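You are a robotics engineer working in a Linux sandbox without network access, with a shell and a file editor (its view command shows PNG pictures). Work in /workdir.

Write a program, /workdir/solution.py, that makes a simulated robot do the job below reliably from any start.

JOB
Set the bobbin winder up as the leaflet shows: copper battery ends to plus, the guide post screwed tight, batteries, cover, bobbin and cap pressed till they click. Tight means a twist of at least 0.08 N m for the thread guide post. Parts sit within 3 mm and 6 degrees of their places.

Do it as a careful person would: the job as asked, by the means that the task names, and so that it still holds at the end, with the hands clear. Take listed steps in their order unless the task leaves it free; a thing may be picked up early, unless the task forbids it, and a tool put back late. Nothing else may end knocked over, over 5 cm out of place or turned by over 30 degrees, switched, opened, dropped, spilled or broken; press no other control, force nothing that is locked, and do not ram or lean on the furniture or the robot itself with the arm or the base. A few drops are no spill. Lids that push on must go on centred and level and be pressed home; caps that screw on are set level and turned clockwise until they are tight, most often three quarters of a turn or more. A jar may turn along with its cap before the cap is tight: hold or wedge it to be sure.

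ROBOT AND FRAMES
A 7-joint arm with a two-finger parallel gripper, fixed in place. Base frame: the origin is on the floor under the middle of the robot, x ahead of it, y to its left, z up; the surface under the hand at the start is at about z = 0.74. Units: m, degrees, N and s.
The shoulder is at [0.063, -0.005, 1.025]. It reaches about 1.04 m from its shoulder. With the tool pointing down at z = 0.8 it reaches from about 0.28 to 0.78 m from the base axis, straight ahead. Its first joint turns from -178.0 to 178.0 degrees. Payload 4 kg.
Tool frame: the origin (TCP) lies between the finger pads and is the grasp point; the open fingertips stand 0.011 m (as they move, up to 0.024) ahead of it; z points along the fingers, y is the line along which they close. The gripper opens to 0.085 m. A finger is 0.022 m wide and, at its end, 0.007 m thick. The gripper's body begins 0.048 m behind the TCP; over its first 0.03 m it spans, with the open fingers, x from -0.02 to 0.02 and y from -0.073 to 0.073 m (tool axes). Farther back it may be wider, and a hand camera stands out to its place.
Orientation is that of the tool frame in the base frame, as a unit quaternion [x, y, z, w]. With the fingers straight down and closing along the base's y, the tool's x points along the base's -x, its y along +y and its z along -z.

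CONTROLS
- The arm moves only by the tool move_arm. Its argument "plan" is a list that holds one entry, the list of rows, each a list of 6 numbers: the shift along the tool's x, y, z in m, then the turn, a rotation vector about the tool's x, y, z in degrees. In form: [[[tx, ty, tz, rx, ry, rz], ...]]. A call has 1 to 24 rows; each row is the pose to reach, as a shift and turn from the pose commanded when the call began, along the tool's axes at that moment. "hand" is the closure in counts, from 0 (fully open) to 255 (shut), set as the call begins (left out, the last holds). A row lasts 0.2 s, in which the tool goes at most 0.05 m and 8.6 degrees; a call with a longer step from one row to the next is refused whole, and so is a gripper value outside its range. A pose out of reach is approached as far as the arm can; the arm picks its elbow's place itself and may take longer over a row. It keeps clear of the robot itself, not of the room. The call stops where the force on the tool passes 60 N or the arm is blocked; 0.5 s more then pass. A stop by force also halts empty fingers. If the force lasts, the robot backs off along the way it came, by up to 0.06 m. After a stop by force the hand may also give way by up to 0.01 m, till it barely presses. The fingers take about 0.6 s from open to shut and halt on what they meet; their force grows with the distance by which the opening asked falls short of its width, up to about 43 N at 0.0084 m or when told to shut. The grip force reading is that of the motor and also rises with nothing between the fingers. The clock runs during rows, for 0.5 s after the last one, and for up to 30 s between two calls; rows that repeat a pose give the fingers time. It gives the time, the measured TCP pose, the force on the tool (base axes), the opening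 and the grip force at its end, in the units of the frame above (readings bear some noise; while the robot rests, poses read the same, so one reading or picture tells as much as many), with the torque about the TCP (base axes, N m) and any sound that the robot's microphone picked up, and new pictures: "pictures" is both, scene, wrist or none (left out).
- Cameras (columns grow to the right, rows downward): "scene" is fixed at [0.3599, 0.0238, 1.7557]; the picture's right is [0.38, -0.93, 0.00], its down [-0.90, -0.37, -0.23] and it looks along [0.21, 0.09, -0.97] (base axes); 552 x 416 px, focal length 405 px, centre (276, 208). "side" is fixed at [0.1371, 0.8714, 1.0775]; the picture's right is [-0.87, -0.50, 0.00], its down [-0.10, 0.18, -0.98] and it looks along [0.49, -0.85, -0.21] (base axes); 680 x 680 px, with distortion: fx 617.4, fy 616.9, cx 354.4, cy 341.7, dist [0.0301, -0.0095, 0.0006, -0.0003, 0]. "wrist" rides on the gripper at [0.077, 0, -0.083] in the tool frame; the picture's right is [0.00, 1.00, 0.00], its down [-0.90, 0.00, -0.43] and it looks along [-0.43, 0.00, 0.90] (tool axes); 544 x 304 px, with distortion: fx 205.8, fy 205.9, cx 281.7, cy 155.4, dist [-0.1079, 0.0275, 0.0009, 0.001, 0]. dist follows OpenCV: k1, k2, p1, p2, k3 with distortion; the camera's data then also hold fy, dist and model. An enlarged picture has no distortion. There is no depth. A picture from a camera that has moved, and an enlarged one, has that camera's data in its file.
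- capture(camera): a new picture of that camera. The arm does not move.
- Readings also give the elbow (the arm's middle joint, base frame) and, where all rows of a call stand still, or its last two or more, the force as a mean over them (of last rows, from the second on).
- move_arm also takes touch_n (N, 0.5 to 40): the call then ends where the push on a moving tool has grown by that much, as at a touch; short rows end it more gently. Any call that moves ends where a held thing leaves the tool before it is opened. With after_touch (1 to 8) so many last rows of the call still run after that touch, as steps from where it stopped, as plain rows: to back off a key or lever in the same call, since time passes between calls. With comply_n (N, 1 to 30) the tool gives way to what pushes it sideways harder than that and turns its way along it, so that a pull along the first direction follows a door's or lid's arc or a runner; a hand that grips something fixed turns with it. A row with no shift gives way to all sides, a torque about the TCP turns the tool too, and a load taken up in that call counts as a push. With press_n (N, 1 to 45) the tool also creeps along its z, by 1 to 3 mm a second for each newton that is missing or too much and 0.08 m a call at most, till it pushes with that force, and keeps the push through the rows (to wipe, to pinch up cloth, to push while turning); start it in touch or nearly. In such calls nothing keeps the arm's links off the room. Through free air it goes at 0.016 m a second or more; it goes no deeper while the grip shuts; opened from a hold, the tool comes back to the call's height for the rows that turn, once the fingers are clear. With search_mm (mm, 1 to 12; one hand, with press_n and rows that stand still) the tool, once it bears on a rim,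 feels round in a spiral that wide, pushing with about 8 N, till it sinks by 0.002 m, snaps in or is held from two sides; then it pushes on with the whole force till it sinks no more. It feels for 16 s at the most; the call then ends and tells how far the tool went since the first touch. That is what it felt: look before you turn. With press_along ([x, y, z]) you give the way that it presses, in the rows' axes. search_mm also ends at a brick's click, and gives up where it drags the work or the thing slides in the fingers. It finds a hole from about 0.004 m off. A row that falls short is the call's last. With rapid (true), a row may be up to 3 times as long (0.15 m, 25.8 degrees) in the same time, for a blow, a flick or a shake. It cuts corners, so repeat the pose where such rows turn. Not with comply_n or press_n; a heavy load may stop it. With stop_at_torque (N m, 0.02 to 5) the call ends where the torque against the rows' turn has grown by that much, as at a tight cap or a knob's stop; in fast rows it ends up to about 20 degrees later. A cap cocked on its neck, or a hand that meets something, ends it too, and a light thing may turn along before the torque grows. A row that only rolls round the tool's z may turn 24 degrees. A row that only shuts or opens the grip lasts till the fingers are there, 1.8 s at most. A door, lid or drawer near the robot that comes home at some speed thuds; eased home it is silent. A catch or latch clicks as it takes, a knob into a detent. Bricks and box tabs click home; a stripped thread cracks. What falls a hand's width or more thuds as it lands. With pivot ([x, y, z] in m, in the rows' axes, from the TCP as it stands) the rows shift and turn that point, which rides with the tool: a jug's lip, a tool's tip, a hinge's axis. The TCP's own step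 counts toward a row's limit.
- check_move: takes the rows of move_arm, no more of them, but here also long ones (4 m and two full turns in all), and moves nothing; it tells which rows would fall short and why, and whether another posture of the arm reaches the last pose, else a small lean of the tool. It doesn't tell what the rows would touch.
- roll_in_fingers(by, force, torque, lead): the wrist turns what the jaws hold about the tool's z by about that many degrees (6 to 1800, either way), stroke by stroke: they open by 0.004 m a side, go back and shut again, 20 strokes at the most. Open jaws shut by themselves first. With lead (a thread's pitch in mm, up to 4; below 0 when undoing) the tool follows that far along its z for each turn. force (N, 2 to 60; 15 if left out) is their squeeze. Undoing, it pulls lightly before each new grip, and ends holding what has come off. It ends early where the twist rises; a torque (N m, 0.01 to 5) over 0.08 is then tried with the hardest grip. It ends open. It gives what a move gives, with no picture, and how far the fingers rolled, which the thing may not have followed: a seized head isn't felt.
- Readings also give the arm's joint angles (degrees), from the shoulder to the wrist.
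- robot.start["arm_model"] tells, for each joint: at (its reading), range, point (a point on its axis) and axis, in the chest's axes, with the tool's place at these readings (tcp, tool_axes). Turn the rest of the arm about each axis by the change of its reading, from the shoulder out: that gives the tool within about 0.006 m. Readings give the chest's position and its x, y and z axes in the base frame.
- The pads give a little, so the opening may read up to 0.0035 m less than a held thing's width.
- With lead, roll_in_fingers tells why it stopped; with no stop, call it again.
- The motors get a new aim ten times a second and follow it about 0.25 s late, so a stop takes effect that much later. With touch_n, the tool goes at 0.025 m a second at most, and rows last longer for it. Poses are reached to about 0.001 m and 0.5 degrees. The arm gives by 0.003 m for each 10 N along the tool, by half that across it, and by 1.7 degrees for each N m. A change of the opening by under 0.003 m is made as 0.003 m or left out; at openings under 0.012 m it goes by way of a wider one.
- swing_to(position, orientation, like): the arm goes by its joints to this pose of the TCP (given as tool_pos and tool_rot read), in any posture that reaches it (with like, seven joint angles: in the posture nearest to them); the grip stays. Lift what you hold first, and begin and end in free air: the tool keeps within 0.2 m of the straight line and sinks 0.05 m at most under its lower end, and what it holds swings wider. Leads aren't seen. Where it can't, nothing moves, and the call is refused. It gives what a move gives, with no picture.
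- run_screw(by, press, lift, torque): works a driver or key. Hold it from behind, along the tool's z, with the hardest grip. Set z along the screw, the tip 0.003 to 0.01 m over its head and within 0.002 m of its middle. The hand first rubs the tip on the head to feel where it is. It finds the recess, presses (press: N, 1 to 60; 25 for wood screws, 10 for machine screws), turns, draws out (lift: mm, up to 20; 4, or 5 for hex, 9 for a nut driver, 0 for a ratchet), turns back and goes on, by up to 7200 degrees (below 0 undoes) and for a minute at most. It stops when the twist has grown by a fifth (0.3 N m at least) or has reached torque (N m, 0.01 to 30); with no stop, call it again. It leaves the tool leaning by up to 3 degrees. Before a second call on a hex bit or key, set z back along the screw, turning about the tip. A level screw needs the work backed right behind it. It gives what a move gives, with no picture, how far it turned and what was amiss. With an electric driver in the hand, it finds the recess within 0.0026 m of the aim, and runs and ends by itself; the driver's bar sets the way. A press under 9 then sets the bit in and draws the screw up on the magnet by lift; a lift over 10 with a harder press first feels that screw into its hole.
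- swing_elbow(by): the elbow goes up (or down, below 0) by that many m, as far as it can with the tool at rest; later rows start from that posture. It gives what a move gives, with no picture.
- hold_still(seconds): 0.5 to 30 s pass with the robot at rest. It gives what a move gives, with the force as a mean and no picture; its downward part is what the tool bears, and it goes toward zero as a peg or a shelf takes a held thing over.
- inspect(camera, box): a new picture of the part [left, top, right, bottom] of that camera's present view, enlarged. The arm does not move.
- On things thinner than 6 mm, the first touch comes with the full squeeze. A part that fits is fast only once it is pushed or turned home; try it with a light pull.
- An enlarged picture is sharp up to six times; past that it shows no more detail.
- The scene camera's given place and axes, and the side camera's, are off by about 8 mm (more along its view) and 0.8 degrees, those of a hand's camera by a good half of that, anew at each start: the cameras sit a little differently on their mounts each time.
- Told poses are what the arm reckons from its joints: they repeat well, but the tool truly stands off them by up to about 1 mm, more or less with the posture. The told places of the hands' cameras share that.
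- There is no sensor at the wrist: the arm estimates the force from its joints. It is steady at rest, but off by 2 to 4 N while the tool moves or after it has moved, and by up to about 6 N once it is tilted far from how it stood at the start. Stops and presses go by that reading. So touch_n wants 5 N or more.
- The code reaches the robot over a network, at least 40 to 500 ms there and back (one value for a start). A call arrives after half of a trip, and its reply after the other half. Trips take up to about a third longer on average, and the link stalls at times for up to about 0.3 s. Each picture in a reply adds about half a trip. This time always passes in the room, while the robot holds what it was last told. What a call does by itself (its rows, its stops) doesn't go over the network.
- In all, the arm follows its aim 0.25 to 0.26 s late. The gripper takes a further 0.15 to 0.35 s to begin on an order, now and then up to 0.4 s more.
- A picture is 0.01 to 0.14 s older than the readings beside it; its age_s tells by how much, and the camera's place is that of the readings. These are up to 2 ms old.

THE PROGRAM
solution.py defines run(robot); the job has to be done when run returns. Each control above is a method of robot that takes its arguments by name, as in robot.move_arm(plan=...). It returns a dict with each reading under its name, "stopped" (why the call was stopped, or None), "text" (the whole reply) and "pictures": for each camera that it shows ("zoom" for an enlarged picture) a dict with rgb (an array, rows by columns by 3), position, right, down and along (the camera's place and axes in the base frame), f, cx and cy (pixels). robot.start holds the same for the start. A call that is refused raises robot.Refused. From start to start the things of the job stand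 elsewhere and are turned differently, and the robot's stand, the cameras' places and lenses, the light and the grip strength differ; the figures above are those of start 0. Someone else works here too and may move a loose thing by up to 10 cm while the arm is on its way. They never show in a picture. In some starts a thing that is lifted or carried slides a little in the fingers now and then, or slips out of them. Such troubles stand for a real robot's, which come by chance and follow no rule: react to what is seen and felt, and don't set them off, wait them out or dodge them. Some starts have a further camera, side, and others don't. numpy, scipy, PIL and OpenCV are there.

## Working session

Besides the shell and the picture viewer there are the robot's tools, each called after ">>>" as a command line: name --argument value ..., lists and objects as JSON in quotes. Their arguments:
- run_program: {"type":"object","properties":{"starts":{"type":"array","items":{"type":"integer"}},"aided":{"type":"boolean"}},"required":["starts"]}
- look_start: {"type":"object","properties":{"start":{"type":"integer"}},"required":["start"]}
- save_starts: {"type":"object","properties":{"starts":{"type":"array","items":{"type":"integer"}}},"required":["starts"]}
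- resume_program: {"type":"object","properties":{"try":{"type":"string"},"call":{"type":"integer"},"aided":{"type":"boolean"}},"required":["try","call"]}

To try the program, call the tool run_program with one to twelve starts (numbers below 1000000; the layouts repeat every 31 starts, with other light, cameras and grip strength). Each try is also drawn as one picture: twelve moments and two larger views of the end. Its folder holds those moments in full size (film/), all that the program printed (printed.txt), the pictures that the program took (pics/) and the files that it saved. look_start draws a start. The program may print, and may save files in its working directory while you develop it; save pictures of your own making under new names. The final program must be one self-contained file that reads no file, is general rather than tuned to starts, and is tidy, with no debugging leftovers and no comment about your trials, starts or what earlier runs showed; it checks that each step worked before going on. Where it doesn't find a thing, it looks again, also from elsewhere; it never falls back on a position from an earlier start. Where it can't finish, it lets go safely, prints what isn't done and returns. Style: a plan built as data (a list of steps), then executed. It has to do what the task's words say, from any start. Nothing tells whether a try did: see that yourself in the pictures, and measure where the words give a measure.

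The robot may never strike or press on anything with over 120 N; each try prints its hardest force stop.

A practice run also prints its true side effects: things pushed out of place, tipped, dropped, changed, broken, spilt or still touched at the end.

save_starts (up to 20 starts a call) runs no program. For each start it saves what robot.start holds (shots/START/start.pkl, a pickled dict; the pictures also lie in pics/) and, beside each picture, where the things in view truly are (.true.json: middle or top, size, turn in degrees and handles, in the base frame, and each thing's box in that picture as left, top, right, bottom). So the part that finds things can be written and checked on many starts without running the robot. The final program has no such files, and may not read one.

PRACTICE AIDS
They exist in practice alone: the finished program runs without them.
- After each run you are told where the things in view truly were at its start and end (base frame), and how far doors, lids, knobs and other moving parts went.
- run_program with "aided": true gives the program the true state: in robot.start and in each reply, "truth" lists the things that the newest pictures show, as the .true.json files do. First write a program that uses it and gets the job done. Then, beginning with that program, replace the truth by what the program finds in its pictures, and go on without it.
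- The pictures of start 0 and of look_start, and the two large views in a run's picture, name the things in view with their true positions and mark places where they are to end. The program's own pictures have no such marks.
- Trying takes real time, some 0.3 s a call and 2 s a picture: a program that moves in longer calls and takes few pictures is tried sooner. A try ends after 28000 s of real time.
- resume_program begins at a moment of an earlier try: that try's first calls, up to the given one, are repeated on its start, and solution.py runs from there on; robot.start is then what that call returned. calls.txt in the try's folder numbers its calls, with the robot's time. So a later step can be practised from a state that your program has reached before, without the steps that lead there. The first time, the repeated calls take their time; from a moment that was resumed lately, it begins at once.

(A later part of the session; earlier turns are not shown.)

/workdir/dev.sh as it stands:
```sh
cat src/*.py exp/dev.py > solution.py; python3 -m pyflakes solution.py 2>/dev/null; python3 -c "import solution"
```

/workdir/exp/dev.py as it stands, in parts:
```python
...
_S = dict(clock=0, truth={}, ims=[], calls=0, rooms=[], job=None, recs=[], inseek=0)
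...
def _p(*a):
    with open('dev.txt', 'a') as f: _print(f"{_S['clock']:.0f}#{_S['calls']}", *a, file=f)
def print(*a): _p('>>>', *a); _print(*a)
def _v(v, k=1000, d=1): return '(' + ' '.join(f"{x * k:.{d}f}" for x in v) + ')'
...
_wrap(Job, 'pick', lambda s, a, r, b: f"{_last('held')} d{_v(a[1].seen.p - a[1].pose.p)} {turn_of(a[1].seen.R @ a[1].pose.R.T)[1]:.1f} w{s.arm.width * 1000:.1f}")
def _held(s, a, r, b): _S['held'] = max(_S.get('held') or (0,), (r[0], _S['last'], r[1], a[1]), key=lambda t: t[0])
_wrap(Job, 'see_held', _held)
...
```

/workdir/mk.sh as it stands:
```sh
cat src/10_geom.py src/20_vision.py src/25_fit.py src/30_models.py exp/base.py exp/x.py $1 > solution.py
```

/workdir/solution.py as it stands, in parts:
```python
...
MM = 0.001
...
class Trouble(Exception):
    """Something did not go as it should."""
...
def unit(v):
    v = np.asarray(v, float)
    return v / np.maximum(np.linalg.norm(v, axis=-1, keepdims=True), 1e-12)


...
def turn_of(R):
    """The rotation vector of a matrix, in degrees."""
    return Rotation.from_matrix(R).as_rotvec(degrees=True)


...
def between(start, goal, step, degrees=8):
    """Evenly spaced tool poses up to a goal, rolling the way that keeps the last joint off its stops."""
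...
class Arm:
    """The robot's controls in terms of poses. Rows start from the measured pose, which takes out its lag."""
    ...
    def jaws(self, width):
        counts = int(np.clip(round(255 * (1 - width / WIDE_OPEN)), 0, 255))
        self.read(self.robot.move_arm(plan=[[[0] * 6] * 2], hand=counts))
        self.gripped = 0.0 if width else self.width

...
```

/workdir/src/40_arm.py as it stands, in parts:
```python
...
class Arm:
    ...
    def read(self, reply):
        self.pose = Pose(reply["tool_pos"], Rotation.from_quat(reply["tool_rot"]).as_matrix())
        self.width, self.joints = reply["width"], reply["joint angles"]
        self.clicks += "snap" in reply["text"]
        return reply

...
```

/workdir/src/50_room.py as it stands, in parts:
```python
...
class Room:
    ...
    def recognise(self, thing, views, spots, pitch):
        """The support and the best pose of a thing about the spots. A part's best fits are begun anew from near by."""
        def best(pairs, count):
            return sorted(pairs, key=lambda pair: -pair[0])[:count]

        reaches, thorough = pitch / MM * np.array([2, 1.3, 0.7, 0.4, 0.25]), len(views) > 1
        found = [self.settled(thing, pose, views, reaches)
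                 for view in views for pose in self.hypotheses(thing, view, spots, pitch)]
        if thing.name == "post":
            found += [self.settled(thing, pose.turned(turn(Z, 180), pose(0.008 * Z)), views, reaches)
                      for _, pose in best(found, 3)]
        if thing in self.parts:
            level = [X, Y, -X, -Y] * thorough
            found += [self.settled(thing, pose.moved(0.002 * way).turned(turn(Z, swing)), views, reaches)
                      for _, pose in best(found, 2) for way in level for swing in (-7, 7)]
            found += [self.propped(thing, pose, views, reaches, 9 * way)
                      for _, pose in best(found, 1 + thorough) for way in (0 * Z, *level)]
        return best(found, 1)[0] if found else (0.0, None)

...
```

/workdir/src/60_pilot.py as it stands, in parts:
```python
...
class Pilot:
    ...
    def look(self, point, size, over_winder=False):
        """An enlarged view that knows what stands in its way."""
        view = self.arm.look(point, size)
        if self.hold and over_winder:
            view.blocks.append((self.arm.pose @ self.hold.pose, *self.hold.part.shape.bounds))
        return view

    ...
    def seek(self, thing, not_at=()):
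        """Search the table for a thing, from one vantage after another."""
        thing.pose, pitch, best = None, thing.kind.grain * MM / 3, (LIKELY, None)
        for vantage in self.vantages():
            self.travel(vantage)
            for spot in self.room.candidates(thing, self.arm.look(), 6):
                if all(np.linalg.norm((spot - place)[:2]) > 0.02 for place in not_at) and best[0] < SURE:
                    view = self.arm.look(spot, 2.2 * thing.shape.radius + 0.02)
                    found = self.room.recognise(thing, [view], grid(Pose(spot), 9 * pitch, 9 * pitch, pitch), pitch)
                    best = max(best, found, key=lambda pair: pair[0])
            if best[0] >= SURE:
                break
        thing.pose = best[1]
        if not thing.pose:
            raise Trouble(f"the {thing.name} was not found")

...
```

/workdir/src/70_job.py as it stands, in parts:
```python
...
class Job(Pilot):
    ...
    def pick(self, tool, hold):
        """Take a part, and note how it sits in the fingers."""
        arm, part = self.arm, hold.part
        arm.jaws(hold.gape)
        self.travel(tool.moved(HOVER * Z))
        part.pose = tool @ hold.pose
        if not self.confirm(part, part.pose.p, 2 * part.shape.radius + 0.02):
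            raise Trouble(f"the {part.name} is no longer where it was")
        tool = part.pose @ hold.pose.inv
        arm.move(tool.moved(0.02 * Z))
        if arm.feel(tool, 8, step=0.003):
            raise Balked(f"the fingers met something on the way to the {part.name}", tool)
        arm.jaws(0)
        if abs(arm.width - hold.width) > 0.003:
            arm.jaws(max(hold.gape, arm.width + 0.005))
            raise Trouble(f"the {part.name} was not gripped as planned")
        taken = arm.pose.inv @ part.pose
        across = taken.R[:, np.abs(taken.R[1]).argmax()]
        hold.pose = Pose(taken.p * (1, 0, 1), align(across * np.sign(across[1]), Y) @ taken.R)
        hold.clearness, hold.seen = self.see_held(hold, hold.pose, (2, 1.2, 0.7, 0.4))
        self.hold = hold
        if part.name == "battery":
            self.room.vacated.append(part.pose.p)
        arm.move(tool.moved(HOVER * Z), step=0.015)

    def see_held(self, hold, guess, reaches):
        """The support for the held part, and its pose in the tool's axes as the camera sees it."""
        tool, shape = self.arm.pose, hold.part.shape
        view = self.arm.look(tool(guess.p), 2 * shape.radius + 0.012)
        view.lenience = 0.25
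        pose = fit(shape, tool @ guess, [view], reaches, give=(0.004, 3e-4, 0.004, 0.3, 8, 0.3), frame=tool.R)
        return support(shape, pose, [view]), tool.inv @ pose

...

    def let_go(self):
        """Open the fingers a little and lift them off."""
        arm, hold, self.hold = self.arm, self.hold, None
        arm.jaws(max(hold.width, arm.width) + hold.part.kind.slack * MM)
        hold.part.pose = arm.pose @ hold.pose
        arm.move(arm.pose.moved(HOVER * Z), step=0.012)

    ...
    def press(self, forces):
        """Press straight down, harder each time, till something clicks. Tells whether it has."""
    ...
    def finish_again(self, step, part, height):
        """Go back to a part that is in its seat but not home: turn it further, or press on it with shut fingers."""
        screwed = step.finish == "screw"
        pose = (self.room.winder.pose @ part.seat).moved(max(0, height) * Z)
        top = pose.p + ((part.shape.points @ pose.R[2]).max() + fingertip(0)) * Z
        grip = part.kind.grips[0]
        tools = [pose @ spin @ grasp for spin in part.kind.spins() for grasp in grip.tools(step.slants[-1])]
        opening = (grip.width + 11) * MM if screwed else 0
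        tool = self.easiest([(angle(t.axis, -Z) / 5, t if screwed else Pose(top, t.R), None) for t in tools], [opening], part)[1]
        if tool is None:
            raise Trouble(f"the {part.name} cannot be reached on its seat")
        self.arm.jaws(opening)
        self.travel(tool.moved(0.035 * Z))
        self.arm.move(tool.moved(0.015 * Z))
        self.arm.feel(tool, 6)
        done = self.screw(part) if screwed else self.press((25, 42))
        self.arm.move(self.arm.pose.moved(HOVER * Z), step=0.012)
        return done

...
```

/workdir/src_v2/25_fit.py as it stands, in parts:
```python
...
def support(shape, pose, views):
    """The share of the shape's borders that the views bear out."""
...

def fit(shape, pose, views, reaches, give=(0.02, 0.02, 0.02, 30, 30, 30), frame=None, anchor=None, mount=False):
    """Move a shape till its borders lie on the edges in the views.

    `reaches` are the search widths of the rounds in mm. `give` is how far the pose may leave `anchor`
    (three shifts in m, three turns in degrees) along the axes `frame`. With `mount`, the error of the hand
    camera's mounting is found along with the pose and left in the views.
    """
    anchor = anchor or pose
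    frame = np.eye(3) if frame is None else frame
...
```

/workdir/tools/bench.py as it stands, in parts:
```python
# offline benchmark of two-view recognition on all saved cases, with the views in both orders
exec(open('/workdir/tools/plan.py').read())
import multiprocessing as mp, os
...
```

>>> run_program --starts '[80,81,82,83,84,85]' --aided true

```text
start 80: the program ran to its end; ended at 476 s after 293 calls; force stops 0; side effects: none; picture: runs/023_start80/film.png
truly, at the start (base frame, m): bobbin winder middle [0.592, 0.06, 0.791], turned 80.0 degrees; winding spool middle [0.479, 0.13, 0.761], turned -62.0 degrees; battery middle [0.564, -0.128, 0.756], turned -91.0 degrees; battery middle [0.614, -0.129, 0.756], turned -91.0 degrees; battery cover middle [0.725, -0.055, 0.761], turned 133.0 degrees; thread guide post middle [0.517, -0.102, 0.76], turned 63.0 degrees; empty bobbin middle [0.733, 0.016, 0.755], turned 122.0 degrees; spool cap middle [0.573, 0.253, 0.757], turned -80.0 degrees; bobbin winder board middle [0.641, 0.061, 0.746], turned -91.0 degrees
truly, at the end (base frame, m): bobbin winder middle [0.592, 0.06, 0.791], turned 80.0 degrees; winding spool middle [0.56, 0.012, 0.8], turned -80.0 degrees; battery middle [0.612, 0.105, 0.79], turned 80.0 degrees; battery middle [0.586, 0.109, 0.79], turned 79.0 degrees; battery cover middle [0.599, 0.107, 0.791], turned -100.0 degrees; thread guide post middle [0.606, -0.01, 0.798], turned -119.0 degrees; empty bobbin middle [0.614, 0.043, 0.793], turned -169.0 degrees; spool cap middle [0.559, 0.013, 0.83], turned -107.0 degrees; bobbin winder board middle [0.641, 0.061, 0.746], turned -91.0 degrees
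press the second battery in, copper end to plus: the battery is no longer where it was
All steps are done.

start 81: the program ran to its end; ended at 492 s after 292 calls; force stops 0; side effects: none; picture: runs/023_start81/film.png
truly, at the start (base frame, m): bobbin winder middle [0.649, 0.138, 0.791], turned 156.0 degrees; winding spool middle [0.691, -0.002, 0.77], turned 165.0 degrees; battery middle [0.553, -0.007, 0.756], turned -93.0 degrees; battery middle [0.603, -0.009, 0.756], turned -93.0 degrees; battery cover middle [0.479, 0.065, 0.757], turned 114.0 degrees; thread guide post middle [0.582, 0.393, 0.76], turned 20.0 degrees; empty bobbin middle [0.712, 0.446, 0.755], turned -145.0 degrees; spool cap middle [0.562, 0.451, 0.757], turned 0.0 degrees; bobbin winder board middle [0.636, 0.18, 0.746], turned -93.0 degrees
truly, at the end (base frame, m): bobbin winder middle [0.649, 0.139, 0.791], turned 156.0 degrees; winding spool middle [0.687, 0.096, 0.8], turned 158.0 degrees; battery middle [0.61, 0.168, 0.79], turned 156.0 degrees; battery middle [0.599, 0.145, 0.79], turned 156.0 degrees; battery cover middle [0.605, 0.157, 0.791], turned 156.0 degrees; thread guide post middle [0.72, 0.136, 0.798], turned 147.0 degrees; empty bobbin middle [0.67, 0.156, 0.793], turned -173.0 degrees; spool cap middle [0.687, 0.096, 0.83], turned -41.0 degrees; bobbin winder board middle [0.636, 0.18, 0.746], turned -93.0 degrees; bobbin winder leaflet middle [0.926, 0.317, 0.873], turned -93.0 degrees
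All steps are done.

start 82: the program ran to its end; ended at 500 s after 305 calls; force stops 0; side effects: none; picture: runs/023_start82/film.png
truly, at the start (base frame, m): bobbin winder middle [0.477, 0.164, 0.79], turned 169.0 degrees; winding spool middle [0.686, 0.314, 0.761], turned 10.0 degrees; battery middle [0.463, 0.03, 0.756], turned -90.0 degrees; battery middle [0.513, 0.03, 0.756], turned -90.0 degrees; battery cover middle [0.391, -0.021, 0.757], turned -91.0 degrees; thread guide post middle [0.619, 0.401, 0.76], turned 7.0 degrees; empty bobbin middle [0.605, 0.327, 0.755], turned -84.0 degrees; spool cap middle [0.445, 0.325, 0.757], turned -37.0 degrees; bobbin winder board middle [0.537, 0.22, 0.746], turned -90.0 degrees
truly, at the end (base frame, m): bobbin winder middle [0.478, 0.164, 0.79], turned 169.0 degrees; winding spool middle [0.524, 0.131, 0.8], turned -6.0 degrees; battery middle [0.428, 0.159, 0.788], turned 169.0 degrees; battery middle [0.433, 0.184, 0.788], turned 169.0 degrees; battery cover middle [0.43, 0.171, 0.79], turned -11.0 degrees; thread guide post middle [0.547, 0.177, 0.799], turned -60.0 degrees; empty bobbin middle [0.494, 0.185, 0.792], turned -101.0 degrees; spool cap middle [0.523, 0.13, 0.83], turned -48.0 degrees; bobbin winder board middle [0.537, 0.22, 0.746], turned -90.0 degrees; bobbin winder leaflet middle [0.828, 0.354, 0.873], turned -91.0 degrees
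screw the guide post tight: the part has slipped out of the fingers
All steps are done.

start 83: the program ran to its end; ended at 503 s after 305 calls; force stops 0; side effects: none; picture: runs/023_start83/film.png
truly, at the start (base frame, m): bobbin winder middle [0.707, 0.107, 0.791], turned 25.0 degrees; winding spool middle [0.518, 0.105, 0.761], turned 130.0 degrees; battery middle [0.611, -0.091, 0.756], turned -89.0 degrees; battery middle [0.661, -0.09, 0.756], turned -89.0 degrees; battery cover middle [0.736, -0.164, 0.761], turned -126.0 degrees; thread guide post middle [0.724, -0.024, 0.76], turned -148.0 degrees; empty bobbin middle [0.784, 0.251, 0.755], turned 173.0 degrees; spool cap middle [0.559, 0.451, 0.748], turned -123.0 degrees; bobbin winder board middle [0.683, 0.1, 0.746], turned -89.0 degrees
truly, at the end (base frame, m): bobbin winder middle [0.707, 0.107, 0.791], turned 25.0 degrees; winding spool middle [0.65, 0.106, 0.8], turned 119.0 degrees; battery middle [0.745, 0.14, 0.79], turned 25.0 degrees; battery middle [0.755, 0.117, 0.79], turned 25.0 degrees; battery cover middle [0.75, 0.129, 0.791], turned -155.0 degrees; thread guide post middle [0.658, 0.055, 0.798], turned 72.0 degrees; empty bobbin middle [0.706, 0.08, 0.793], turned 154.0 degrees; spool cap middle [0.65, 0.107, 0.83], turned -149.0 degrees; bobbin winder board middle [0.683, 0.101, 0.746], turned -89.0 degrees; bobbin winder leaflet middle [0.96, 0.236, 0.873], turned -99.0 degrees
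All steps are done.

start 84: the program ran to its end; ended at 604 s after 302 calls; force stops 0; side effects: none; picture: runs/023_start84/film.png
truly, at the start (base frame, m): bobbin winder middle [0.67, 0.061, 0.791], turned -90.0 degrees; winding spool middle [0.575, 0.103, 0.77], turned -52.0 degrees; battery middle [0.616, -0.129, 0.756], turned -90.0 degrees; battery middle [0.666, -0.129, 0.756], turned -90.0 degrees; battery cover middle [0.519, -0.042, 0.752], turned 84.0 degrees; thread guide post middle [0.588, 0.363, 0.751], turned 74.0 degrees; empty bobbin middle [0.52, 0.139, 0.746], turned 29.0 degrees; spool cap middle [0.769, 0.171, 0.757], turned -113.0 degrees
truly, at the end (base frame, m): bobbin winder middle [0.671, 0.06, 0.791], turned -90.0 degrees; winding spool middle [0.694, 0.113, 0.8], turned -48.0 degrees; battery middle [0.66, 0.012, 0.79], turned -90.0 degrees; battery middle [0.686, 0.012, 0.79], turned -90.0 degrees; battery cover middle [0.673, 0.012, 0.791], turned 90.0 degrees; thread guide post middle [0.645, 0.126, 0.798], turned -97.0 degrees; empty bobbin middle [0.647, 0.072, 0.793], turned -43.0 degrees; spool cap middle [0.695, 0.113, 0.83], turned -129.0 degrees; bobbin winder board middle [0.69, 0.061, 0.746], turned -90.0 degrees; bobbin winder leaflet middle [0.927, 0.218, 0.873], turned -90.0 degrees
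All steps are done.

start 85: the program ran to its end; ended at 695 s after 361 calls; force stops 0; side effects: none; picture: runs/023_start85/film.png
truly, at the start (base frame, m): bobbin winder middle [0.694, 0.095, 0.791], turned 172.0 degrees; winding spool middle [0.601, 0.452, 0.761], turned 169.0 degrees; battery middle [0.594, -0.044, 0.756], turned -89.0 degrees; battery middle [0.644, -0.044, 0.756], turned -89.0 degrees; battery cover middle [0.778, 0.259, 0.761], turned 0.0 degrees; thread guide post middle [0.54, 0.147, 0.756], turned 153.0 degrees; empty bobbin middle [0.703, 0.249, 0.755], turned -148.0 degrees; spool cap middle [0.683, 0.333, 0.757], turned 158.0 degrees; bobbin winder board middle [0.665, 0.147, 0.746], turned -89.0 degrees
truly, at the end (base frame, m): bobbin winder middle [0.695, 0.095, 0.791], turned 172.0 degrees; winding spool middle [0.742, 0.064, 0.8], turned 143.0 degrees; battery middle [0.649, 0.113, 0.79], turned 172.0 degrees; battery middle [0.645, 0.088, 0.79], turned 172.0 degrees; battery cover middle [0.647, 0.1, 0.791], turned -8.0 degrees; thread guide post middle [0.764, 0.112, 0.798], turned 124.0 degrees; empty bobbin middle [0.71, 0.117, 0.793], turned -164.0 degrees; spool cap middle [0.743, 0.064, 0.83], turned 136.0 degrees; bobbin winder board middle [0.666, 0.147, 0.746], turned -89.0 degrees; bobbin winder leaflet middle [0.942, 0.213, 0.873], turned -88.0 degrees
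All steps are done.
```

```bash
cd /workdir; cut -c1-170 runs/023_start82/dev.txt | grep -v "seek\|way_for\|line_up" | sed -n 1,52p
```

```text
8#1 swing (567 179 1120) t14 r-0 from q(-28 23 -65 80 21 90 144) to q(18 21 -3 69 1 76 -0) 
8#2 recognise mat 0.91 (537 219 753) t0 az1  
10#4 recognise leaflet 0.62 (731 359 740) t20 az-0  
42#21 feel 6N touch goal(-0.0 -0.2 23.8) 
45#23 touch_deck 779.8 seen 778.4 
45#23 calibrate 0.82 mount (-0.0 -1.1 2.7) (-0.0 -0.2 0.6) table 740.8 W (478 165 780) t0 az169 err(0.7 0.6 -10.2) tt1 plus [1, 1] 
47#25 recognise leaflet 0.62 (733 359 741) t20 az-1  
77#63 survey shirt (738 -239 741) t0 az0 [17s]
82#67 recognise battery 0.80 (513 31 757) t90 az-90 err(0.0 0.6 1.4) tt9 
89#70 confirm battery True 0.90 (0.5 -0.1 0.0) 0.1 
96#75 pick 0.97 d(0.8 -0.5 -2.0) 0.5 w14.4 
99#78 check_hold 0.88 d(-0.8 0.3 0.5) -1.2 w14.4 
99#79 confirm winder True 0.88 (-0.1 -0.4 -0.0) -0.0 
104#82 feel 6N touch home(-0.5 -0.0 2.8) 
108#83 feel 14N touch home(-0.3 -0.4 -2.2) SNAP 
114#89 height_over_seat battery 0.77 True off(-0.2 -0.1 -0.3) err(1.2 1.2 2.8) tt7 
118#93 recognise battery 0.74 (463 31 759) t90 az-90 err(0.5 0.7 3.0) tt9 
124#96 confirm battery True 0.95 (0.1 0.1 -0.0) 0.1 
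131#101 pick 0.97 d(0.6 -0.1 -0.4) -0.0 w14.4 
134#104 check_hold 0.94 d(-1.0 -0.1 0.4) -0.3 w14.4 
134#105 confirm winder True 0.85 (-0.3 0.2 0.0) 0.1 
139#108 feel 6N touch home(-0.4 0.1 5.5) 
142#109 feel 14N touch home(-0.2 -0.0 -0.4) SNAP 
149#115 height_over_seat battery 0.74 True off(-0.2 0.0 -0.4) err(0.1 0.3 2.5) tt8 
153#119 recognise cover 0.55 (390 -21 761) t20 az89 err(-0.7 -0.1 3.7) tt10 
153#119 recognise split (-0.1 -1.1 0.0) 
157#122 confirm cover True 0.63 (-1.1 0.2 0.0) 0.1 
164#127 pick 0.63 d(1.4 -0.2 -1.9) -1.3 w67.5 
167#130 check_hold 0.86 d(2.0 -0.0 2.5) -10.2 w67.5 
167#131 confirm winder True 0.78 (0.1 -0.3 0.1) -0.0 
174#134 feel 6N touch home(-0.1 -0.1 1.4) 
176#135 feel 14N touch home(0.0 -0.1 1.4) 
179#136 feel 24N touch home(0.1 -0.3 -0.1) SNAP 
186#142 height_over_seat cover 0.70 True off(-0.2 -0.4 1.0) err(0.8 1.1 3.1) tt1 
191#146 recognise post 0.70 (621 403 763) t90 az120 err(-0.2 0.8 2.8) tt90 
199#149 confirm post True 0.87 (-0.6 1.1 -0.1) -0.2 
206#154 pick 0.66 d(4.4 0.0 -4.0) 8.5 w21.1 
212#156 raise_elbow True 2.3s q(-47 79 -51 75 -15 57 114) to q(-30 67 -13 76 -54 72 139) 
212#158 check_hold 0.43 d(0.4 0.1 -1.2) -3.1 w0.0 
213#159 !! move_arm ['stopped in row 1: the held thing left the tool; the commanded pose is now the measured one'] w 0.0 q (-29 68 -12 75 -55 73 140)
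213#159 >>> screw the guide post tight: the part has slipped out of the fingers
220#162 raise_elbow True 1.3s q(44 30 37 58 -17 95 -13) to q(39 29 27 58 -12 94 -17) 
227#168 recognise post 0.68 (639 94 763) t90 az74 err(0.5 0.5 3.0) tt90 
235#171 confirm post True 0.76 (0.4 2.1 -0.0) 0.0 
242#176 pick 0.60 d(2.6 -0.0 -1.9) 1.3 w21.8 
247#180 check_hold 0.77 d(-2.8 -0.3 3.7) -1.4 w21.8 
252#182 feel 6N touch goal(0.1 -0.1 6.2) 
254#184 set_down (631 52 836) t56 r77 
261#189 recognise post 0.75 (633 71 767) t0 az-158 err(0.2 0.8 1.6) tt0 
266#192 confirm post True 0.83 (-0.3 -0.2 0.0) -0.1 
273#197 pick 0.76 d(0.2 -0.3 -0.6) 0.2 w22.1 
275#200 check_hold 0.82 d(0.2 0.2 0.4) 0.0 w22.1 
```

View /workdir/runs/023_start82/film.png

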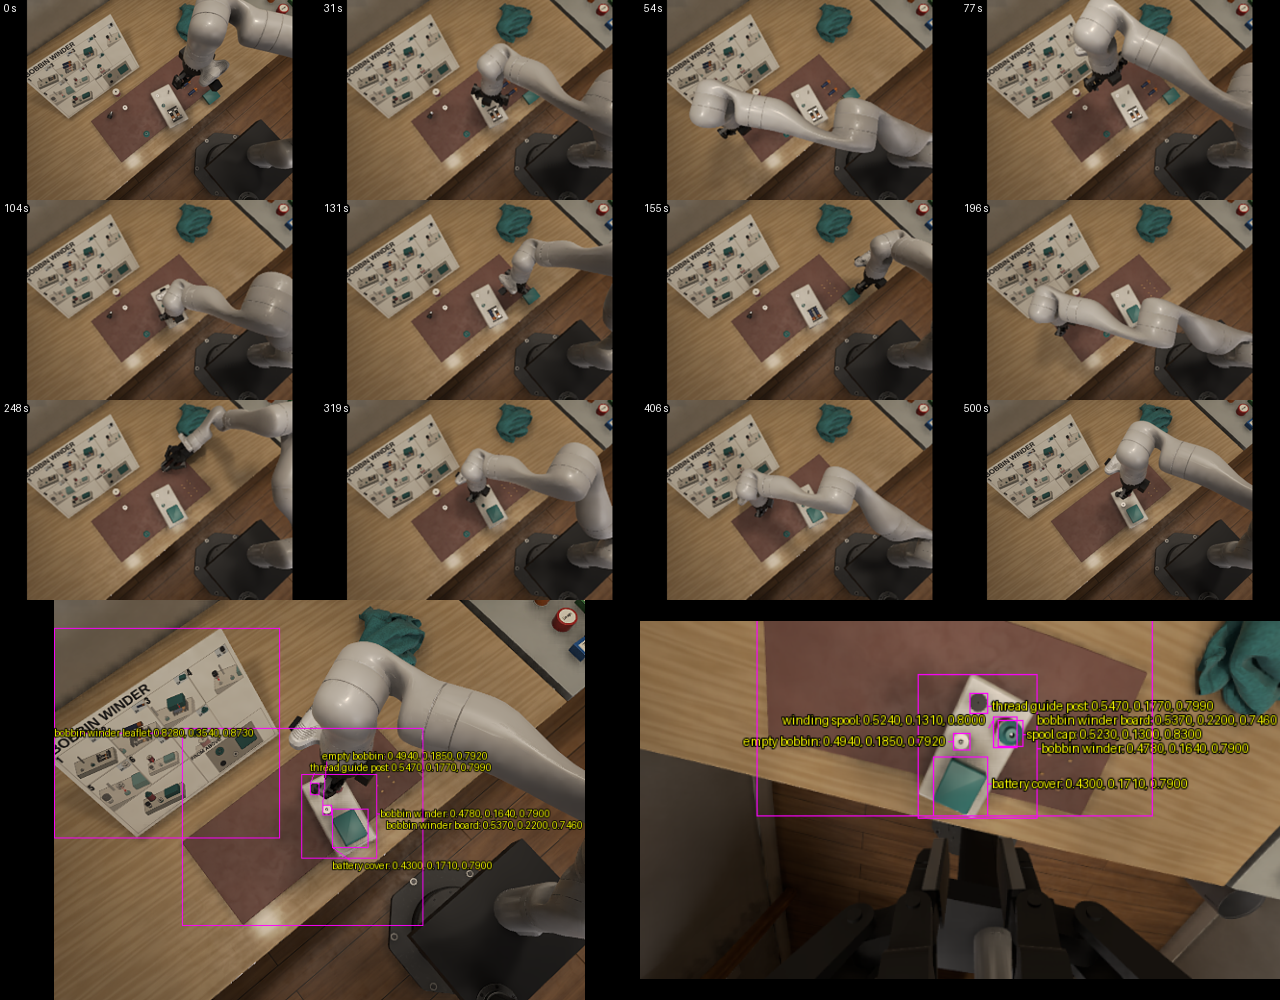

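```bash
cd /workdir; cat > tools/stat.py <<'E'
import re,glob,sys,collections
tot=collections.Counter()
for f in sorted(sum((glob.glob(f'/workdir/runs/{p}*/dev.txt') for p in sys.argv[1:]),[])):
    L=open(f).read().split('\n'); part=None; feels=[]; ch=''; on=False
    for l in L:
        w=l.split()
        if len(w)<2: continue
        if w[1]=='way_for': part=w[2]
        if w[1]=='check_hold': ch=' '.join(w[2:7])
        if w[1]=='line_up': feels=[]; on=True
        if w[1]=='feel' and on: feels.append(w[2]+':'+w[6].rstrip(')')+('*' if 'SNAP' in l else ''))
        if on and w[1] in('height_over_seat','>>>'):
            on=False; n=sum(x.startswith('6N') for x in feels); tot[part,n]+=1
            d=[abs(float(x)) for x in re.findall(r'-?\d+\.\d',ch)[1:4]]
            if n!=1 or max(d)>2.5 or any(x.startswith('34') for x in feels) or w[1]=='>>>': print(f.split('/')[-2],w[0],part,ch,' '.join(feels))
        if w[1] in('finish_again','CRASH'): print(f.split('/')[-2],l[:200])
print(sorted(tot.items()))
E
python3 tools/stat.py 019 020 022 023
```

```text
019_start63 227#187 cover 0.82 d(0.3 0.3 0.2) 0.3 6N:15.5 6N:15.7 6N:15.3 6N:15.1 6N:14.8 6N:15.2 6N:15.0 6N:15.2 6N:0.2 14N:0.1 24N:-5.7*
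019_start70 190#126 cover 0.89 d(1.0 0.2 5.4) -1.4 6N:2.6 14N:2.4 24N:0.2*
019_start70 505#283 cap 0.91 d(0.1 -0.5 -0.0) -0.8 6N:2.7 14N:2.6 24N:2.4 34N:-1.5*
019_start73 219#170 cover 0.70 d(0.9 0.2 -2.5) 4.4 6N:13.3 6N:10.4 6N:-1.0 14N:-2.4*
019_start73 592#360 cap 0.98 d(0.4 -0.2 0.3) -0.1 6N:2.3 14N:2.3 24N:0.1 34N:-1.4*
020_start77 440#221 bobbin 0.74 d(-1.8 -0.5 1.7) -1.3 6N:10.0 6N:10.2 6N:-0.3 14N:-0.4 24N:-5.3*
020_start78 184#143 cover 0.61 d(-0.8 -0.0 -0.2) -0.3 6N:7.7 14N:5.4 24N:5.3 34N:-4.2*
022_start79 196#169 cover 0.79 d(3.0 -0.1 -1.2) -3.5 6N:3.9 14N:1.3*
022_start79 404#258 bobbin 0.86 d(1.4 0.0 -2.1) 1.4 6N:15.0 6N:3.1*
022_start79 477#311 cap 0.98 d(0.1 0.0 -0.4) -0.2 6N:1.9 14N:1.9 24N:-1.2 34N:-2.4*
022_start90 488#250 bobbin 0.84 d(1.7 0.4 -2.5) 1.0 6N:11.9 6N:14.7 6N:14.5 6N:4.2 14N:3.0*
022_start91 562#312 bobbin 0.85 d(-2.0 -0.2 1.9) -1.7 6N:10.5 6N:10.5 6N:0.2 14N:-1.2*
022_start91 665#386 cap 0.93 d(-0.6 -0.5 0.2) 0.6 6N:2.4 14N:2.4 24N:-0.3 34N:-1.9*
023_start80 407#240 bobbin 0.79 d(0.7 -0.4 -2.0) 0.9 6N:15.5 6N:15.6 6N:15.5 6N:5.2 14N:3.8*
023_start81 194#149 cover 0.87 d(0.4 -0.1 6.4) 0.8 6N:2.8 14N:2.7 24N:1.5*
023_start81 490#291 cap 0.99 d(0.2 0.3 0.2) 0.0 6N:2.0 14N:1.9 24N:-1.2 34N:-2.8*
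023_start82 498#304 cap 0.99 d(-0.4 -0.2 -0.2) -0.3 6N:1.9 14N:1.8 24N:-1.2 34N:-3.5*
023_start84 601#301 cap 0.82 d(0.5 0.0 0.0) -0.7 6N:2.6 14N:2.6 24N:0.7 34N:-0.7*
023_start85 205#142 cover 0.76 d(0.1 -0.1 0.0) 0.1 6N:2.1 14N:2.0 24N:1.8 34N:-5.4*
023_start85 612#308 bobbin 0.80 d(-0.0 -0.1 0.1) -0.1 6N:10.5 6N:12.2 6N:1.7 14N:0.4*
[(('battery', 1), 48), (('bobbin', 1), 16), (('bobbin', 2), 1), (('bobbin', 3), 3), (('bobbin', 4), 2), (('cap', 1), 22), (('cover', 1), 22), (('cover', 3), 1), (('cover', 9), 1), (('post', 1), 22), (('spool', 1), 22)]
```

```bash
cd /workdir; cat > /tmp/e.py <<'E'
import sys; sys.path.insert(0,'/workdir/tools'); from ed import *
between('src/70_job.py','    def see_held(self','    def let_go(self','''    def see_held(self, hold, guess, searches, sideways):
        """The support for the held part, and its pose in the tool's axes as the camera sees it.

        It may have sunk and swivelled between the pads, and moved level by about `sideways`.
        """
        tool, shape = self.arm.pose, hold.part.shape
        view = self.arm.look(tool(guess.p), 2 * shape.radius + 0.012)
        view.lenience = 0.25
        level = unit(np.cross(tool.R[:, 1], Z))
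        frame = np.c_[level, tool.R[:, 1], np.cross(level, tool.R[:, 1])]
        poses = [fit(shape, tool @ guess, [view], reaches, (sideways, 3e-4, 0.004, 0.3, 8, 0.3), frame)
                 for reaches in searches]
        return likeliest((support(shape, pose, [view]), tool.inv @ pose) for pose in poses)

    def check_hold(self):
        """Follow a part that has slid in the fingers."""
        hold = self.hold
        score, seen = self.see_held(hold, hold.seen, ((1.2, 0.7, 0.4), (6, 4, 2, 1.2, 0.7, 0.4)), sideways=2e-5)
        if score < 0.45 * hold.clearness:
            raise Trouble(f"the {hold.part.name} has shifted in the fingers")
        if np.linalg.norm(seen.p - hold.seen.p) > 0.6 * MM or np.linalg.norm(turn_of(seen.R @ hold.seen.R.T)) > 2:
            hold.pose, hold.seen = seen @ hold.seen.inv @ hold.pose, seen

''')
sub('src/70_job.py','self.see_held(hold, hold.pose, (2, 1.2, 0.7, 0.4))','self.see_held(hold, hold.pose, [(2, 1.2, 0.7, 0.4)], sideways=0.004)')
sub('src/70_job.py','self.press((25, 42))','self.press((25, 33, 40))')
sub('src/25_fit.py','''def fit(shape''','''def likeliest(pairs):
    """Of (support, pose) pairs, the one with the most support."""
    return max(pairs, key=lambda pair: pair[0], default=(0.0, None))


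def fit(shape''')
sub('src/50_room.py','''        def best(pairs, count):
            return sorted(pairs, key=lambda pair: -pair[0])[:count]
''','''        def best(count):
            return [pose for _, pose in sorted(found, key=lambda pair: -pair[0])[:count]]
''')
sub('src/50_room.py','for _, pose in best(found, 3)]','for pose in best(3)]')
sub('src/50_room.py','for _, pose in best(found, 2) for','for pose in best(2) for')
sub('src/50_room.py','for _, pose in best(found, 1 + thorough) for','for pose in best(1 + thorough) for')
sub('src/50_room.py','return best(found, 1)[0] if found else (0.0, None)','return likeliest(found)')
sub('src/60_pilot.py','best = max(best, found, key=lambda pair: pair[0])','best = likeliest([best, found])')
sub('exp/dev.py','''def _held(s, a, r, b): _S['held'] = max(_S.get('held') or (0,), (r[0], _S['last'], r[1], a[1]), key=lambda t: t[0])''',
'''def _held(s, a, r, b): _S['last'] = (r[0], _S['last'][1], s.arm.pose @ r[1], _S['last'][3]); _S['held'] = (r[0], _S['last'], r[1], a[1])''')
E
python3 /tmp/e.py; sh dev.sh
cat > exp/drop.py <<'E'

# ======== stress: let each part fall once or twice while it is carried; weak in-hand press
import random as _random
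_follow = Arm.follow
_D = dict(done={}, rng=None, armed=None)
def _dfollow(s, poses, **o):
    job = _S['job']
    if _D['rng'] is None: _D['rng'] = _random.Random(int(s.robot.start['tool_pos'][0] * 1e6))
    h = job and job.hold
    if h and not o and len(poses) >= 3 and not h.part.seat and s.gripped and _D['done'].get(id(h.part), 0) < 1 and _D['rng'].random() < 0.45:
        k = _D['rng'].randrange(1, len(poses))
        _follow(s, poses[:k]); _D['done'][id(h.part)] = _D['done'].get(id(h.part), 0) + 1
        _p('DROP', h.part.name, _v(s.pose(h.pose.p), d=0))
        g = s.gripped; s.jaws(g + 0.006); s.robot.hold_still(seconds=0.7); s.jaws(0); s.gripped = g
        return _follow(s, poses[k:])
    return _follow(s, poses, **o)
Arm.follow = _dfollow
E
cat src/*.py exp/dev.py exp/drop.py > solution.py; python3 -c "import solution"
```

```text
(no output)
```

>>> run_program --starts '[87,89,92,93]' --aided true

```text
start 87: the program ran to its end; ended at 850 s after 513 calls; force stops 0; side effects: none; picture: runs/024_start87/film.png
truly, at the start (base frame, m): bobbin winder middle [0.617, 0.07, 0.791], turned -90.0 degrees; winding spool middle [0.474, -0.033, 0.761], turned -166.0 degrees; battery middle [0.563, -0.12, 0.756], turned -90.0 degrees; battery middle [0.613, -0.12, 0.756], turned -90.0 degrees; battery cover middle [0.698, -0.193, 0.761], turned -132.0 degrees; thread guide post middle [0.703, 0.162, 0.76], turned -79.0 degrees; empty bobbin middle [0.791, 0.038, 0.746], turned 178.0 degrees; spool cap middle [0.687, 0.223, 0.757], turned -114.0 degrees
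truly, at the end (base frame, m): bobbin winder middle [0.615, 0.069, 0.791], turned -91.0 degrees; winding spool middle [0.64, 0.121, 0.8], turned -149.0 degrees; battery middle [0.603, 0.021, 0.79], turned -91.0 degrees; battery middle [0.629, 0.021, 0.79], turned -91.0 degrees; battery cover middle [0.616, 0.021, 0.791], turned -91.0 degrees; thread guide post middle [0.59, 0.136, 0.798], turned -115.0 degrees; empty bobbin middle [0.591, 0.082, 0.793], turned 144.0 degrees; spool cap middle [0.64, 0.121, 0.83], turned -107.0 degrees; bobbin winder board middle [0.637, 0.07, 0.746], turned -90.0 degrees; bobbin winder leaflet middle [0.929, 0.191, 0.873], turned -86.0 degrees
press the first battery in, copper end to plus: the part has slipped out of the fingers
press the second battery in, copper end to plus: the part has slipped out of the fingers
press the cover on: the part has slipped out of the fingers
press the cover on: the cover would not enter its seat
screw the guide post tight: the part has slipped out of the fingers
press the bobbin on its spindle: the part has slipped out of the fingers
put the spool on its pin: the part has slipped out of the fingers
press the cap on: the part has slipped out of the fingers
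All steps are done.

start 89: the program ran to its end; ended at 947 s after 570 calls; force stops 0; side effects: none; picture: runs/024_start89/film.png
truly, at the start (base frame, m): bobbin winder middle [0.617, 0.167, 0.791], turned -110.0 degrees; winding spool middle [0.432, 0.336, 0.761], turned 172.0 degrees; battery middle [0.522, -0.039, 0.756], turned -92.0 degrees; battery middle [0.572, -0.04, 0.756], turned -92.0 degrees; battery cover middle [0.607, -0.136, 0.759], turned 106.0 degrees; thread guide post middle [0.657, 0.024, 0.76], turned -89.0 degrees; empty bobbin middle [0.696, 0.379, 0.755], turned 0.0 degrees; spool cap middle [0.433, 0.226, 0.748], turned 120.0 degrees
truly, at the end (base frame, m): bobbin winder middle [0.618, 0.168, 0.791], turned -110.0 degrees; winding spool middle [0.432, 0.336, 0.761], turned 172.0 degrees; battery middle [0.616, 0.117, 0.79], turned -110.0 degrees; battery middle [0.592, 0.126, 0.79], turned -109.0 degrees; battery cover middle [0.672, -0.081, 0.761], turned -8.0 degrees; thread guide post middle [0.66, 0.023, 0.76], turned -32.0 degrees; empty bobbin middle [0.696, 0.379, 0.755], turned 0.0 degrees; spool cap middle [0.433, 0.226, 0.748], turned 120.0 degrees; teal t-shirt middle [0.797, -0.271, 0.768], its own corners (two of the hem, then the upper outer ends) [[0.734, -0.253, 0.742], [0.763, -0.34, 0.742], [0.793, -0.367, 0.741], [0.753, -0.188, 0.741]], the middle of its top edge [0.897, -0.292, 0.742], 20% lying open; bobbin winder board middle [0.602, 0.149, 0.746], turned -92.0 degrees; bobbin winder leaflet middle [0.862, 0.264, 0.873], turned -94.0 degrees
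press the first battery in, copper end to plus: the part has slipped out of the fingers
press the cover on: the part has slipped out of the fingers
press the cover on: the cover would not enter its seat
press the cover on: the cover would not enter its seat
press the cover on: the cover would not enter its seat
press the cover on: the cover would not enter its seat
press the cover on: the cover would not enter its seat
press the cover on: the cover would not enter its seat
press the cover on: the cover would not enter its seat
Not done: press the cover on; screw the guide post tight; press the bobbin on its spindle; put the spool on its pin; press the cap on

start 92: the program ran to its end; ended at 784 s after 456 calls; force stops 0; side effects: none; picture: runs/024_start92/film.png
truly, at the start (base frame, m): bobbin winder middle [0.692, 0.236, 0.791], turned 77.0 degrees; winding spool middle [0.57, 0.422, 0.77], turned -13.0 degrees; battery middle [0.563, 0.03, 0.756], turned -90.0 degrees; battery middle [0.613, 0.03, 0.756], turned -90.0 degrees; battery cover middle [0.723, -0.032, 0.761], turned 31.0 degrees; thread guide post middle [0.542, 0.327, 0.76], turned 4.0 degrees; empty bobbin middle [0.542, 0.27, 0.755], turned 39.0 degrees; spool cap middle [0.495, 0.409, 0.748], turned 100.0 degrees; bobbin winder board middle [0.637, 0.22, 0.746], turned -90.0 degrees
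truly, at the end (base frame, m): bobbin winder middle [0.693, 0.237, 0.791], turned 77.0 degrees; winding spool middle [0.658, 0.192, 0.8], turned -37.0 degrees; battery middle [0.689, 0.287, 0.79], turned 77.0 degrees; battery middle [0.714, 0.281, 0.79], turned 77.0 degrees; battery cover middle [0.701, 0.284, 0.791], turned 77.0 degrees; thread guide post middle [0.703, 0.167, 0.798], turned -105.0 degrees; empty bobbin middle [0.713, 0.22, 0.793], turned 81.0 degrees; spool cap middle [0.658, 0.192, 0.83], turned 129.0 degrees; bobbin winder board middle [0.637, 0.22, 0.746], turned -90.0 degrees; bobbin winder leaflet middle [0.9, 0.369, 0.873], turned -87.0 degrees
press the first battery in, copper end to plus: the battery was not gripped as planned
press the cover on: the part has slipped out of the fingers
press the cover on: the part has slipped out of the fingers
screw the guide post tight: the part has slipped out of the fingers
screw the guide post tight: the part has slipped out of the fingers
press the bobbin on its spindle: the part has slipped out of the fingers
put the spool on its pin: the spool has shifted in the fingers
press the cap on: the part has slipped out of the fingers
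All steps are done.

start 93: the program ran to its end; ended at 1796 s after 1300 calls; force stops 0; side effects: bw guide on the floor; picture: runs/024_start93/film.png
truly, at the start (base frame, m): bobbin winder middle [0.651, 0.1, 0.791], turned 93.0 degrees; winding spool middle [0.482, 0.33, 0.761], turned -88.0 degrees; battery middle [0.563, -0.07, 0.756], turned -90.0 degrees; battery middle [0.613, -0.07, 0.756], turned -90.0 degrees; battery cover middle [0.479, 0.0, 0.752], turned 8.0 degrees; thread guide post middle [0.523, 0.211, 0.76], turned 43.0 degrees; empty bobbin middle [0.792, 0.28, 0.746], turned -134.0 degrees; spool cap middle [0.489, 0.146, 0.748], turned -125.0 degrees
truly, at the end (base frame, m): bobbin winder middle [0.651, 0.102, 0.791], turned 92.0 degrees; winding spool middle [0.482, 0.33, 0.761], turned -88.0 degrees; battery middle [0.634, 0.149, 0.791], turned 92.0 degrees; battery middle [0.66, 0.15, 0.79], turned 93.0 degrees; battery cover middle [0.647, 0.149, 0.791], turned 93.0 degrees; thread guide post middle [0.314, 0.41, 0.011], turned 91.0 degrees; empty bobbin middle [0.792, 0.28, 0.746], turned -134.0 degrees; spool cap middle [0.489, 0.146, 0.748], turned -125.0 degrees; bobbin winder board middle [0.637, 0.12, 0.746], turned -90.0 degrees
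press the first battery in, copper end to plus: the part has slipped out of the fingers
press the second battery in, copper end to plus: the part has slipped out of the fingers
press the cover on: the part has slipped out of the fingers
press the cover on: the part has slipped out of the fingers
press the cover on: the cover would not enter its seat
screw the guide post tight: the part has slipped out of the fingers
screw the guide post tight: the post was not found
screw the guide post tight: the post was not found
screw the guide post tight: the post was not found
screw the guide post tight: the post was not found
screw the guide post tight: the post was not found
screw the guide post tight: the post was not found
screw the guide post tight: the post was not found
Not done: screw the guide post tight; press the bobbin on its spindle; put the spool on its pin; press the cap on
```

```bash
cd /workdir; tail -3 solution.py | cut -c1-100; ls runs | tail -4; echo; grep -n "DROP\|cover\|>>>\|check_hold\|pick" runs/024_start89/dev.txt | sed -n '12,34p' | cut -c1-150; echo; grep -A4 "DROP post" runs/024_start93/dev.txt | cut -c1-170; grep -B6 "DROP post" runs/024_start93/dev.txt | cut -c1-150
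```

```text
        return _follow(s, poses[k:])
    return _follow(s, poses, **o)
Arm.follow = _dfollow
024_start87
024_start89
024_start92
024_start93

47:240#141 DROP cover (604 68 829)
48:246#145 >>> press the cover on: the part has slipped out of the fingers
49:251#149 seek cover 79 (535 -27 763) t7 az62 err(-0.8 0.2 -0.8) tt180 
50:258#153 recognise cover 0.67 (534 -26 761) t0 az61 err(-1.6 1.0 -2.8) tt180 
51:258#153 way_for cover direct (534 -26 777) t0 r64 slant0 w55/66 
52:264#156 confirm cover True 0.73 (-0.1 -1.6 0.0) -0.1 
53:273#161 pick 0.75 d(0.9 0.2 -0.2) -4.3 w55.2 
54:276#163 check_hold 0.73 d(0.0 0.1 0.2) -1.1 w55.2 
70:344#204 >>> press the cover on: the cover would not enter its seat
73:362#213 recognise cover 0.78 (672 -81 763) t0 az172 err(0.3 1.0 1.6) tt180 
74:362#213 way_for cover direct (672 -81 778) t0 r-0 slant0 w55/66 
75:367#216 confirm cover True 0.72 (-0.0 -0.0 0.1) 0.3 
76:376#221 pick 0.83 d(1.3 -0.7 -1.1) 0.7 w55.2 
77:379#223 check_hold 0.82 d(-0.0 0.2 -0.4) 0.2 w55.2 
93:441#264 >>> press the cover on: the cover would not enter its seat
96:458#273 recognise cover 0.72 (672 -80 762) t0 az172 err(-0.6 0.8 1.4) tt180 
98:458#273 way_for cover direct (672 -80 778) t0 r-0 slant0 w55/66 
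99:463#276 confirm cover True 0.75 (0.4 0.0 0.1) -0.1 
100:472#281 pick 0.82 d(1.3 -0.7 -1.4) 0.9 w55.2 
101:476#283 check_hold 0.78 d(0.0 -0.2 0.5) 0.3 w55.2 
117:538#324 >>> press the cover on: the cover would not enter its seat
120:556#333 recognise cover 0.80 (673 -80 763) t0 az-7 err(0.1 0.6 1.5) tt180 
121:556#333 way_for cover direct (673 -80 778) t0 r0 slant0 w55/66 

507#352 DROP post (526 209 798)
510#354 !! hold_still ['heard: thud'] w 0.0272 q (-1 39 -15 131 31 -26 4)
512#355 !! move_arm ['heard: thud'] w 0.0 q (-1 39 -15 131 31 -26 4)
513#356 >>> screw the guide post tight: the part has slipped out of the fingers
538#379 seek post 34 33 32 32 33 27 37 26 26 39 21 0 39 26 84 (431 -31 752) t90 az76 err(117.0 -441.2 740.8) tt90 [12s]
473#332 feel 14N touch home(-0.2 0.5 3.1) 
477#333 feel 24N touch home(-0.3 0.6 1.6) SNAP 
486#339 height_over_seat cover 0.74 True off(0.3 -0.2 1.1) err(1.0 0.7 2.5) tt0 
490#343 recognise post 0.77 (526 209 761) t90 az-135 err(0.8 0.6 0.8) tt93 
490#343 way_for post via mat (512 194 776) t40 r22 slant50 w22/33 
500#347 confirm post True 0.77 (-0.3 0.1 0.0) -0.8 
507#352 DROP post (526 209 798)
```

```bash
cd /workdir; for s in 87 93; do echo "== $s"; awk '/DROP cover/{f=1} f{print} /height_over_seat cover/{f=0}' runs/024_start$s/dev.txt | grep -v "feel 6N touch home" | cut -c1-150; awk '/DROP cover/{f=1} f{print} /height_over_seat cover/{f=0}' runs/024_start$s/dev.txt | grep "feel 6N touch home" | awk '{printf "%s ", $7}'; echo; done
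```

```text
== 87
245#166 DROP cover (698 -192 773)
251#170 pick 0.73 d(0.7 0.2 -0.7) 0.7 w55.1 
254#172 check_hold 0.35 d(0.1 -0.0 7.2) -14.2 w55.1 
254#173 confirm winder True 0.84 (0.3 0.0 0.0) -0.0 
254#173 line_up (621 16 814) t14 r88 q(-10 48 -24 75 21 62 73) 
256#174 !! move_arm ['stopped in row 3: the held thing left the tool; the commanded pose is now the measured one'] w 0.0 q (-22 51 -32 75 12 60 84)
256#174 >>> press the cover on: the part has slipped out of the fingers
286#210 seek cover 60 13 17 26 27 46 34 29 26 32 37 40 47 26 28 47 25 29 54 50 15 17 50 18 70 (598 20 795) t12 az91 err(0.4 -0.9 -4.3) tt19 [6s]
291#214 recognise cover 0.59 (599 21 800) t19 az91 err(0.6 0.2 0.8) tt19 
291#214 way_for cover direct (597 21 812) t9 r-1 slant10 w68/79 
296#217 confirm cover True 0.72 (0.4 0.0 0.0) 0.0 
304#222 pick 0.81 d(0.3 -0.3 0.6) -3.1 w67.6 
305#224 check_hold 0.85 d(-0.1 -0.0 -0.6) 0.4 w67.6 
305#225 confirm winder True 0.77 (-1.7 -0.1 0.0) -0.5 
305#225 line_up (621 22 802) t11 r-2 q(-0 53 -6 61 5 77 -5) 
369#265 >>> press the cover on: the cover would not enter its seat
378#268 feel 6N touch goal(0.5 0.2 15.8) 
381#270 set_down (546 260 831) t10 r0 
384#274 recognise cover 0.61 (543 259 761) t0 az118 err(1.0 -0.5 0.3) tt0 
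384#274 way_for cover direct (543 259 777) t0 r90 slant0 w55/66 
392#277 raise_elbow True 1.5s q(10 50 -33 81 29 58 69) to q(18 46 -17 81 15 55 79) 
392#278 confirm cover True 0.72 (-0.1 0.4 0.1) -0.3 
400#283 pick 0.88 d(1.2 0.5 -1.0) -0.0 w55.1 
403#285 check_hold 0.90 d(0.0 0.1 2.6) -0.5 w55.1 
403#286 confirm winder True 0.81 (-0.4 -1.6 0.1) -0.5 
403#286 line_up (618 21 809) t1 r87 q(-4 45 -12 77 10 60 80) 
413#290 feel 14N touch home(-0.3 0.3 2.3) 
417#291 feel 24N touch home(-0.8 0.1 0.5) SNAP 
426#297 height_over_seat cover 0.71 True off(0.2 -0.0 0.7) err(0.0 0.1 1.3) tt0 
9.1) 9.3) 12.9) 21.4) 9.5) 9.5) 9.3) 23.3) 11.2) 22.2) 9.2) 22.6) 22.4) 2.4) 
== 93
277#190 DROP cover (479 0 790)
283#194 >>> press the cover on: the part has slipped out of the fingers
314#235 seek cover 52 18 30 51 16 52 57 38 18 17 34 24 55 19 32 21 44 51 15 42 55 32 23 17 52 14 45 15 49 28 (477 3 753) t0 az-173 err(0.1 0.1 0.8) tt
322#239 recognise cover 0.68 (478 3 754) t0 az7 err(1.2 0.3 1.5) tt0 
322#239 way_for cover direct (478 3 769) t0 r7 slant0 w55/66 
326#242 confirm cover True 0.64 (-0.6 0.2 0.1) 0.4 
335#247 pick 0.72 d(0.5 -0.1 -0.3) 0.8 w55.2 
337#248 !! move_arm ['stopped in row 7: the held thing left the tool; the commanded pose is now the measured one'] w 0.0 q (-5 43 -23 89 20 52 29)
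337#248 >>> press the cover on: the part has slipped out of the fingers
341#252 seek cover 75 (538 48 763) t19 az41 err(-1.2 -1.5 1.6) tt0 
347#256 recognise cover 0.72 (540 50 763) t0 az41 err(0.7 0.2 1.8) tt0 
347#256 way_for cover direct (540 50 778) t0 r35 slant0 w55/66 
352#259 confirm cover True 0.73 (0.2 0.3 0.1) -0.1 
360#264 pick 0.80 d(1.1 -0.0 -0.4) 0.3 w55.2 
364#266 raise_elbow True 1.6s q(-0 54 -32 65 28 68 61) to q(6 52 -17 65 15 66 69) 
364#267 check_hold 0.81 d(-0.0 -0.0 -1.2) 0.6 w55.2 
364#268 confirm winder True 0.79 (-0.5 -0.3 0.1) -0.0 
364#268 line_up (648 148 806) t0 r78 q(6 52 -17 65 15 66 69) 
433#308 >>> press the cover on: the cover would not enter its seat
441#311 feel 6N touch goal(0.5 0.1 18.8) 
444#313 set_down (541 51 837) t0 r35 
449#317 recognise cover 0.73 (541 50 762) t0 az41 err(1.0 0.4 1.5) tt0 
449#317 way_for cover direct (541 50 778) t0 r35 slant0 w55/66 
453#320 confirm cover True 0.66 (-0.1 -0.2 0.1) -0.2 
461#325 pick 0.81 d(1.1 0.4 -0.5) 0.3 w55.2 
463#327 check_hold 0.83 d(-0.0 0.0 -0.9) 0.4 w55.2 
463#328 confirm winder True 0.84 (-0.3 1.6 0.0) -0.2 
463#328 line_up (647 150 807) t0 r78 q(6 51 -18 66 16 65 68) 
473#332 feel 14N touch home(-0.2 0.5 3.1) 
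477#333 feel 24N touch home(-0.3 0.6 1.6) SNAP 
486#339 height_over_seat cover 0.74 True off(0.3 -0.2 1.1) err(1.0 0.7 2.5) tt0 
9.8) 10.1) 9.8) 9.9) 10.2) 10.1) 13.0) 24.8) 13.1) 12.8) 13.5) 13.1) 13.4) 3.1) 
```

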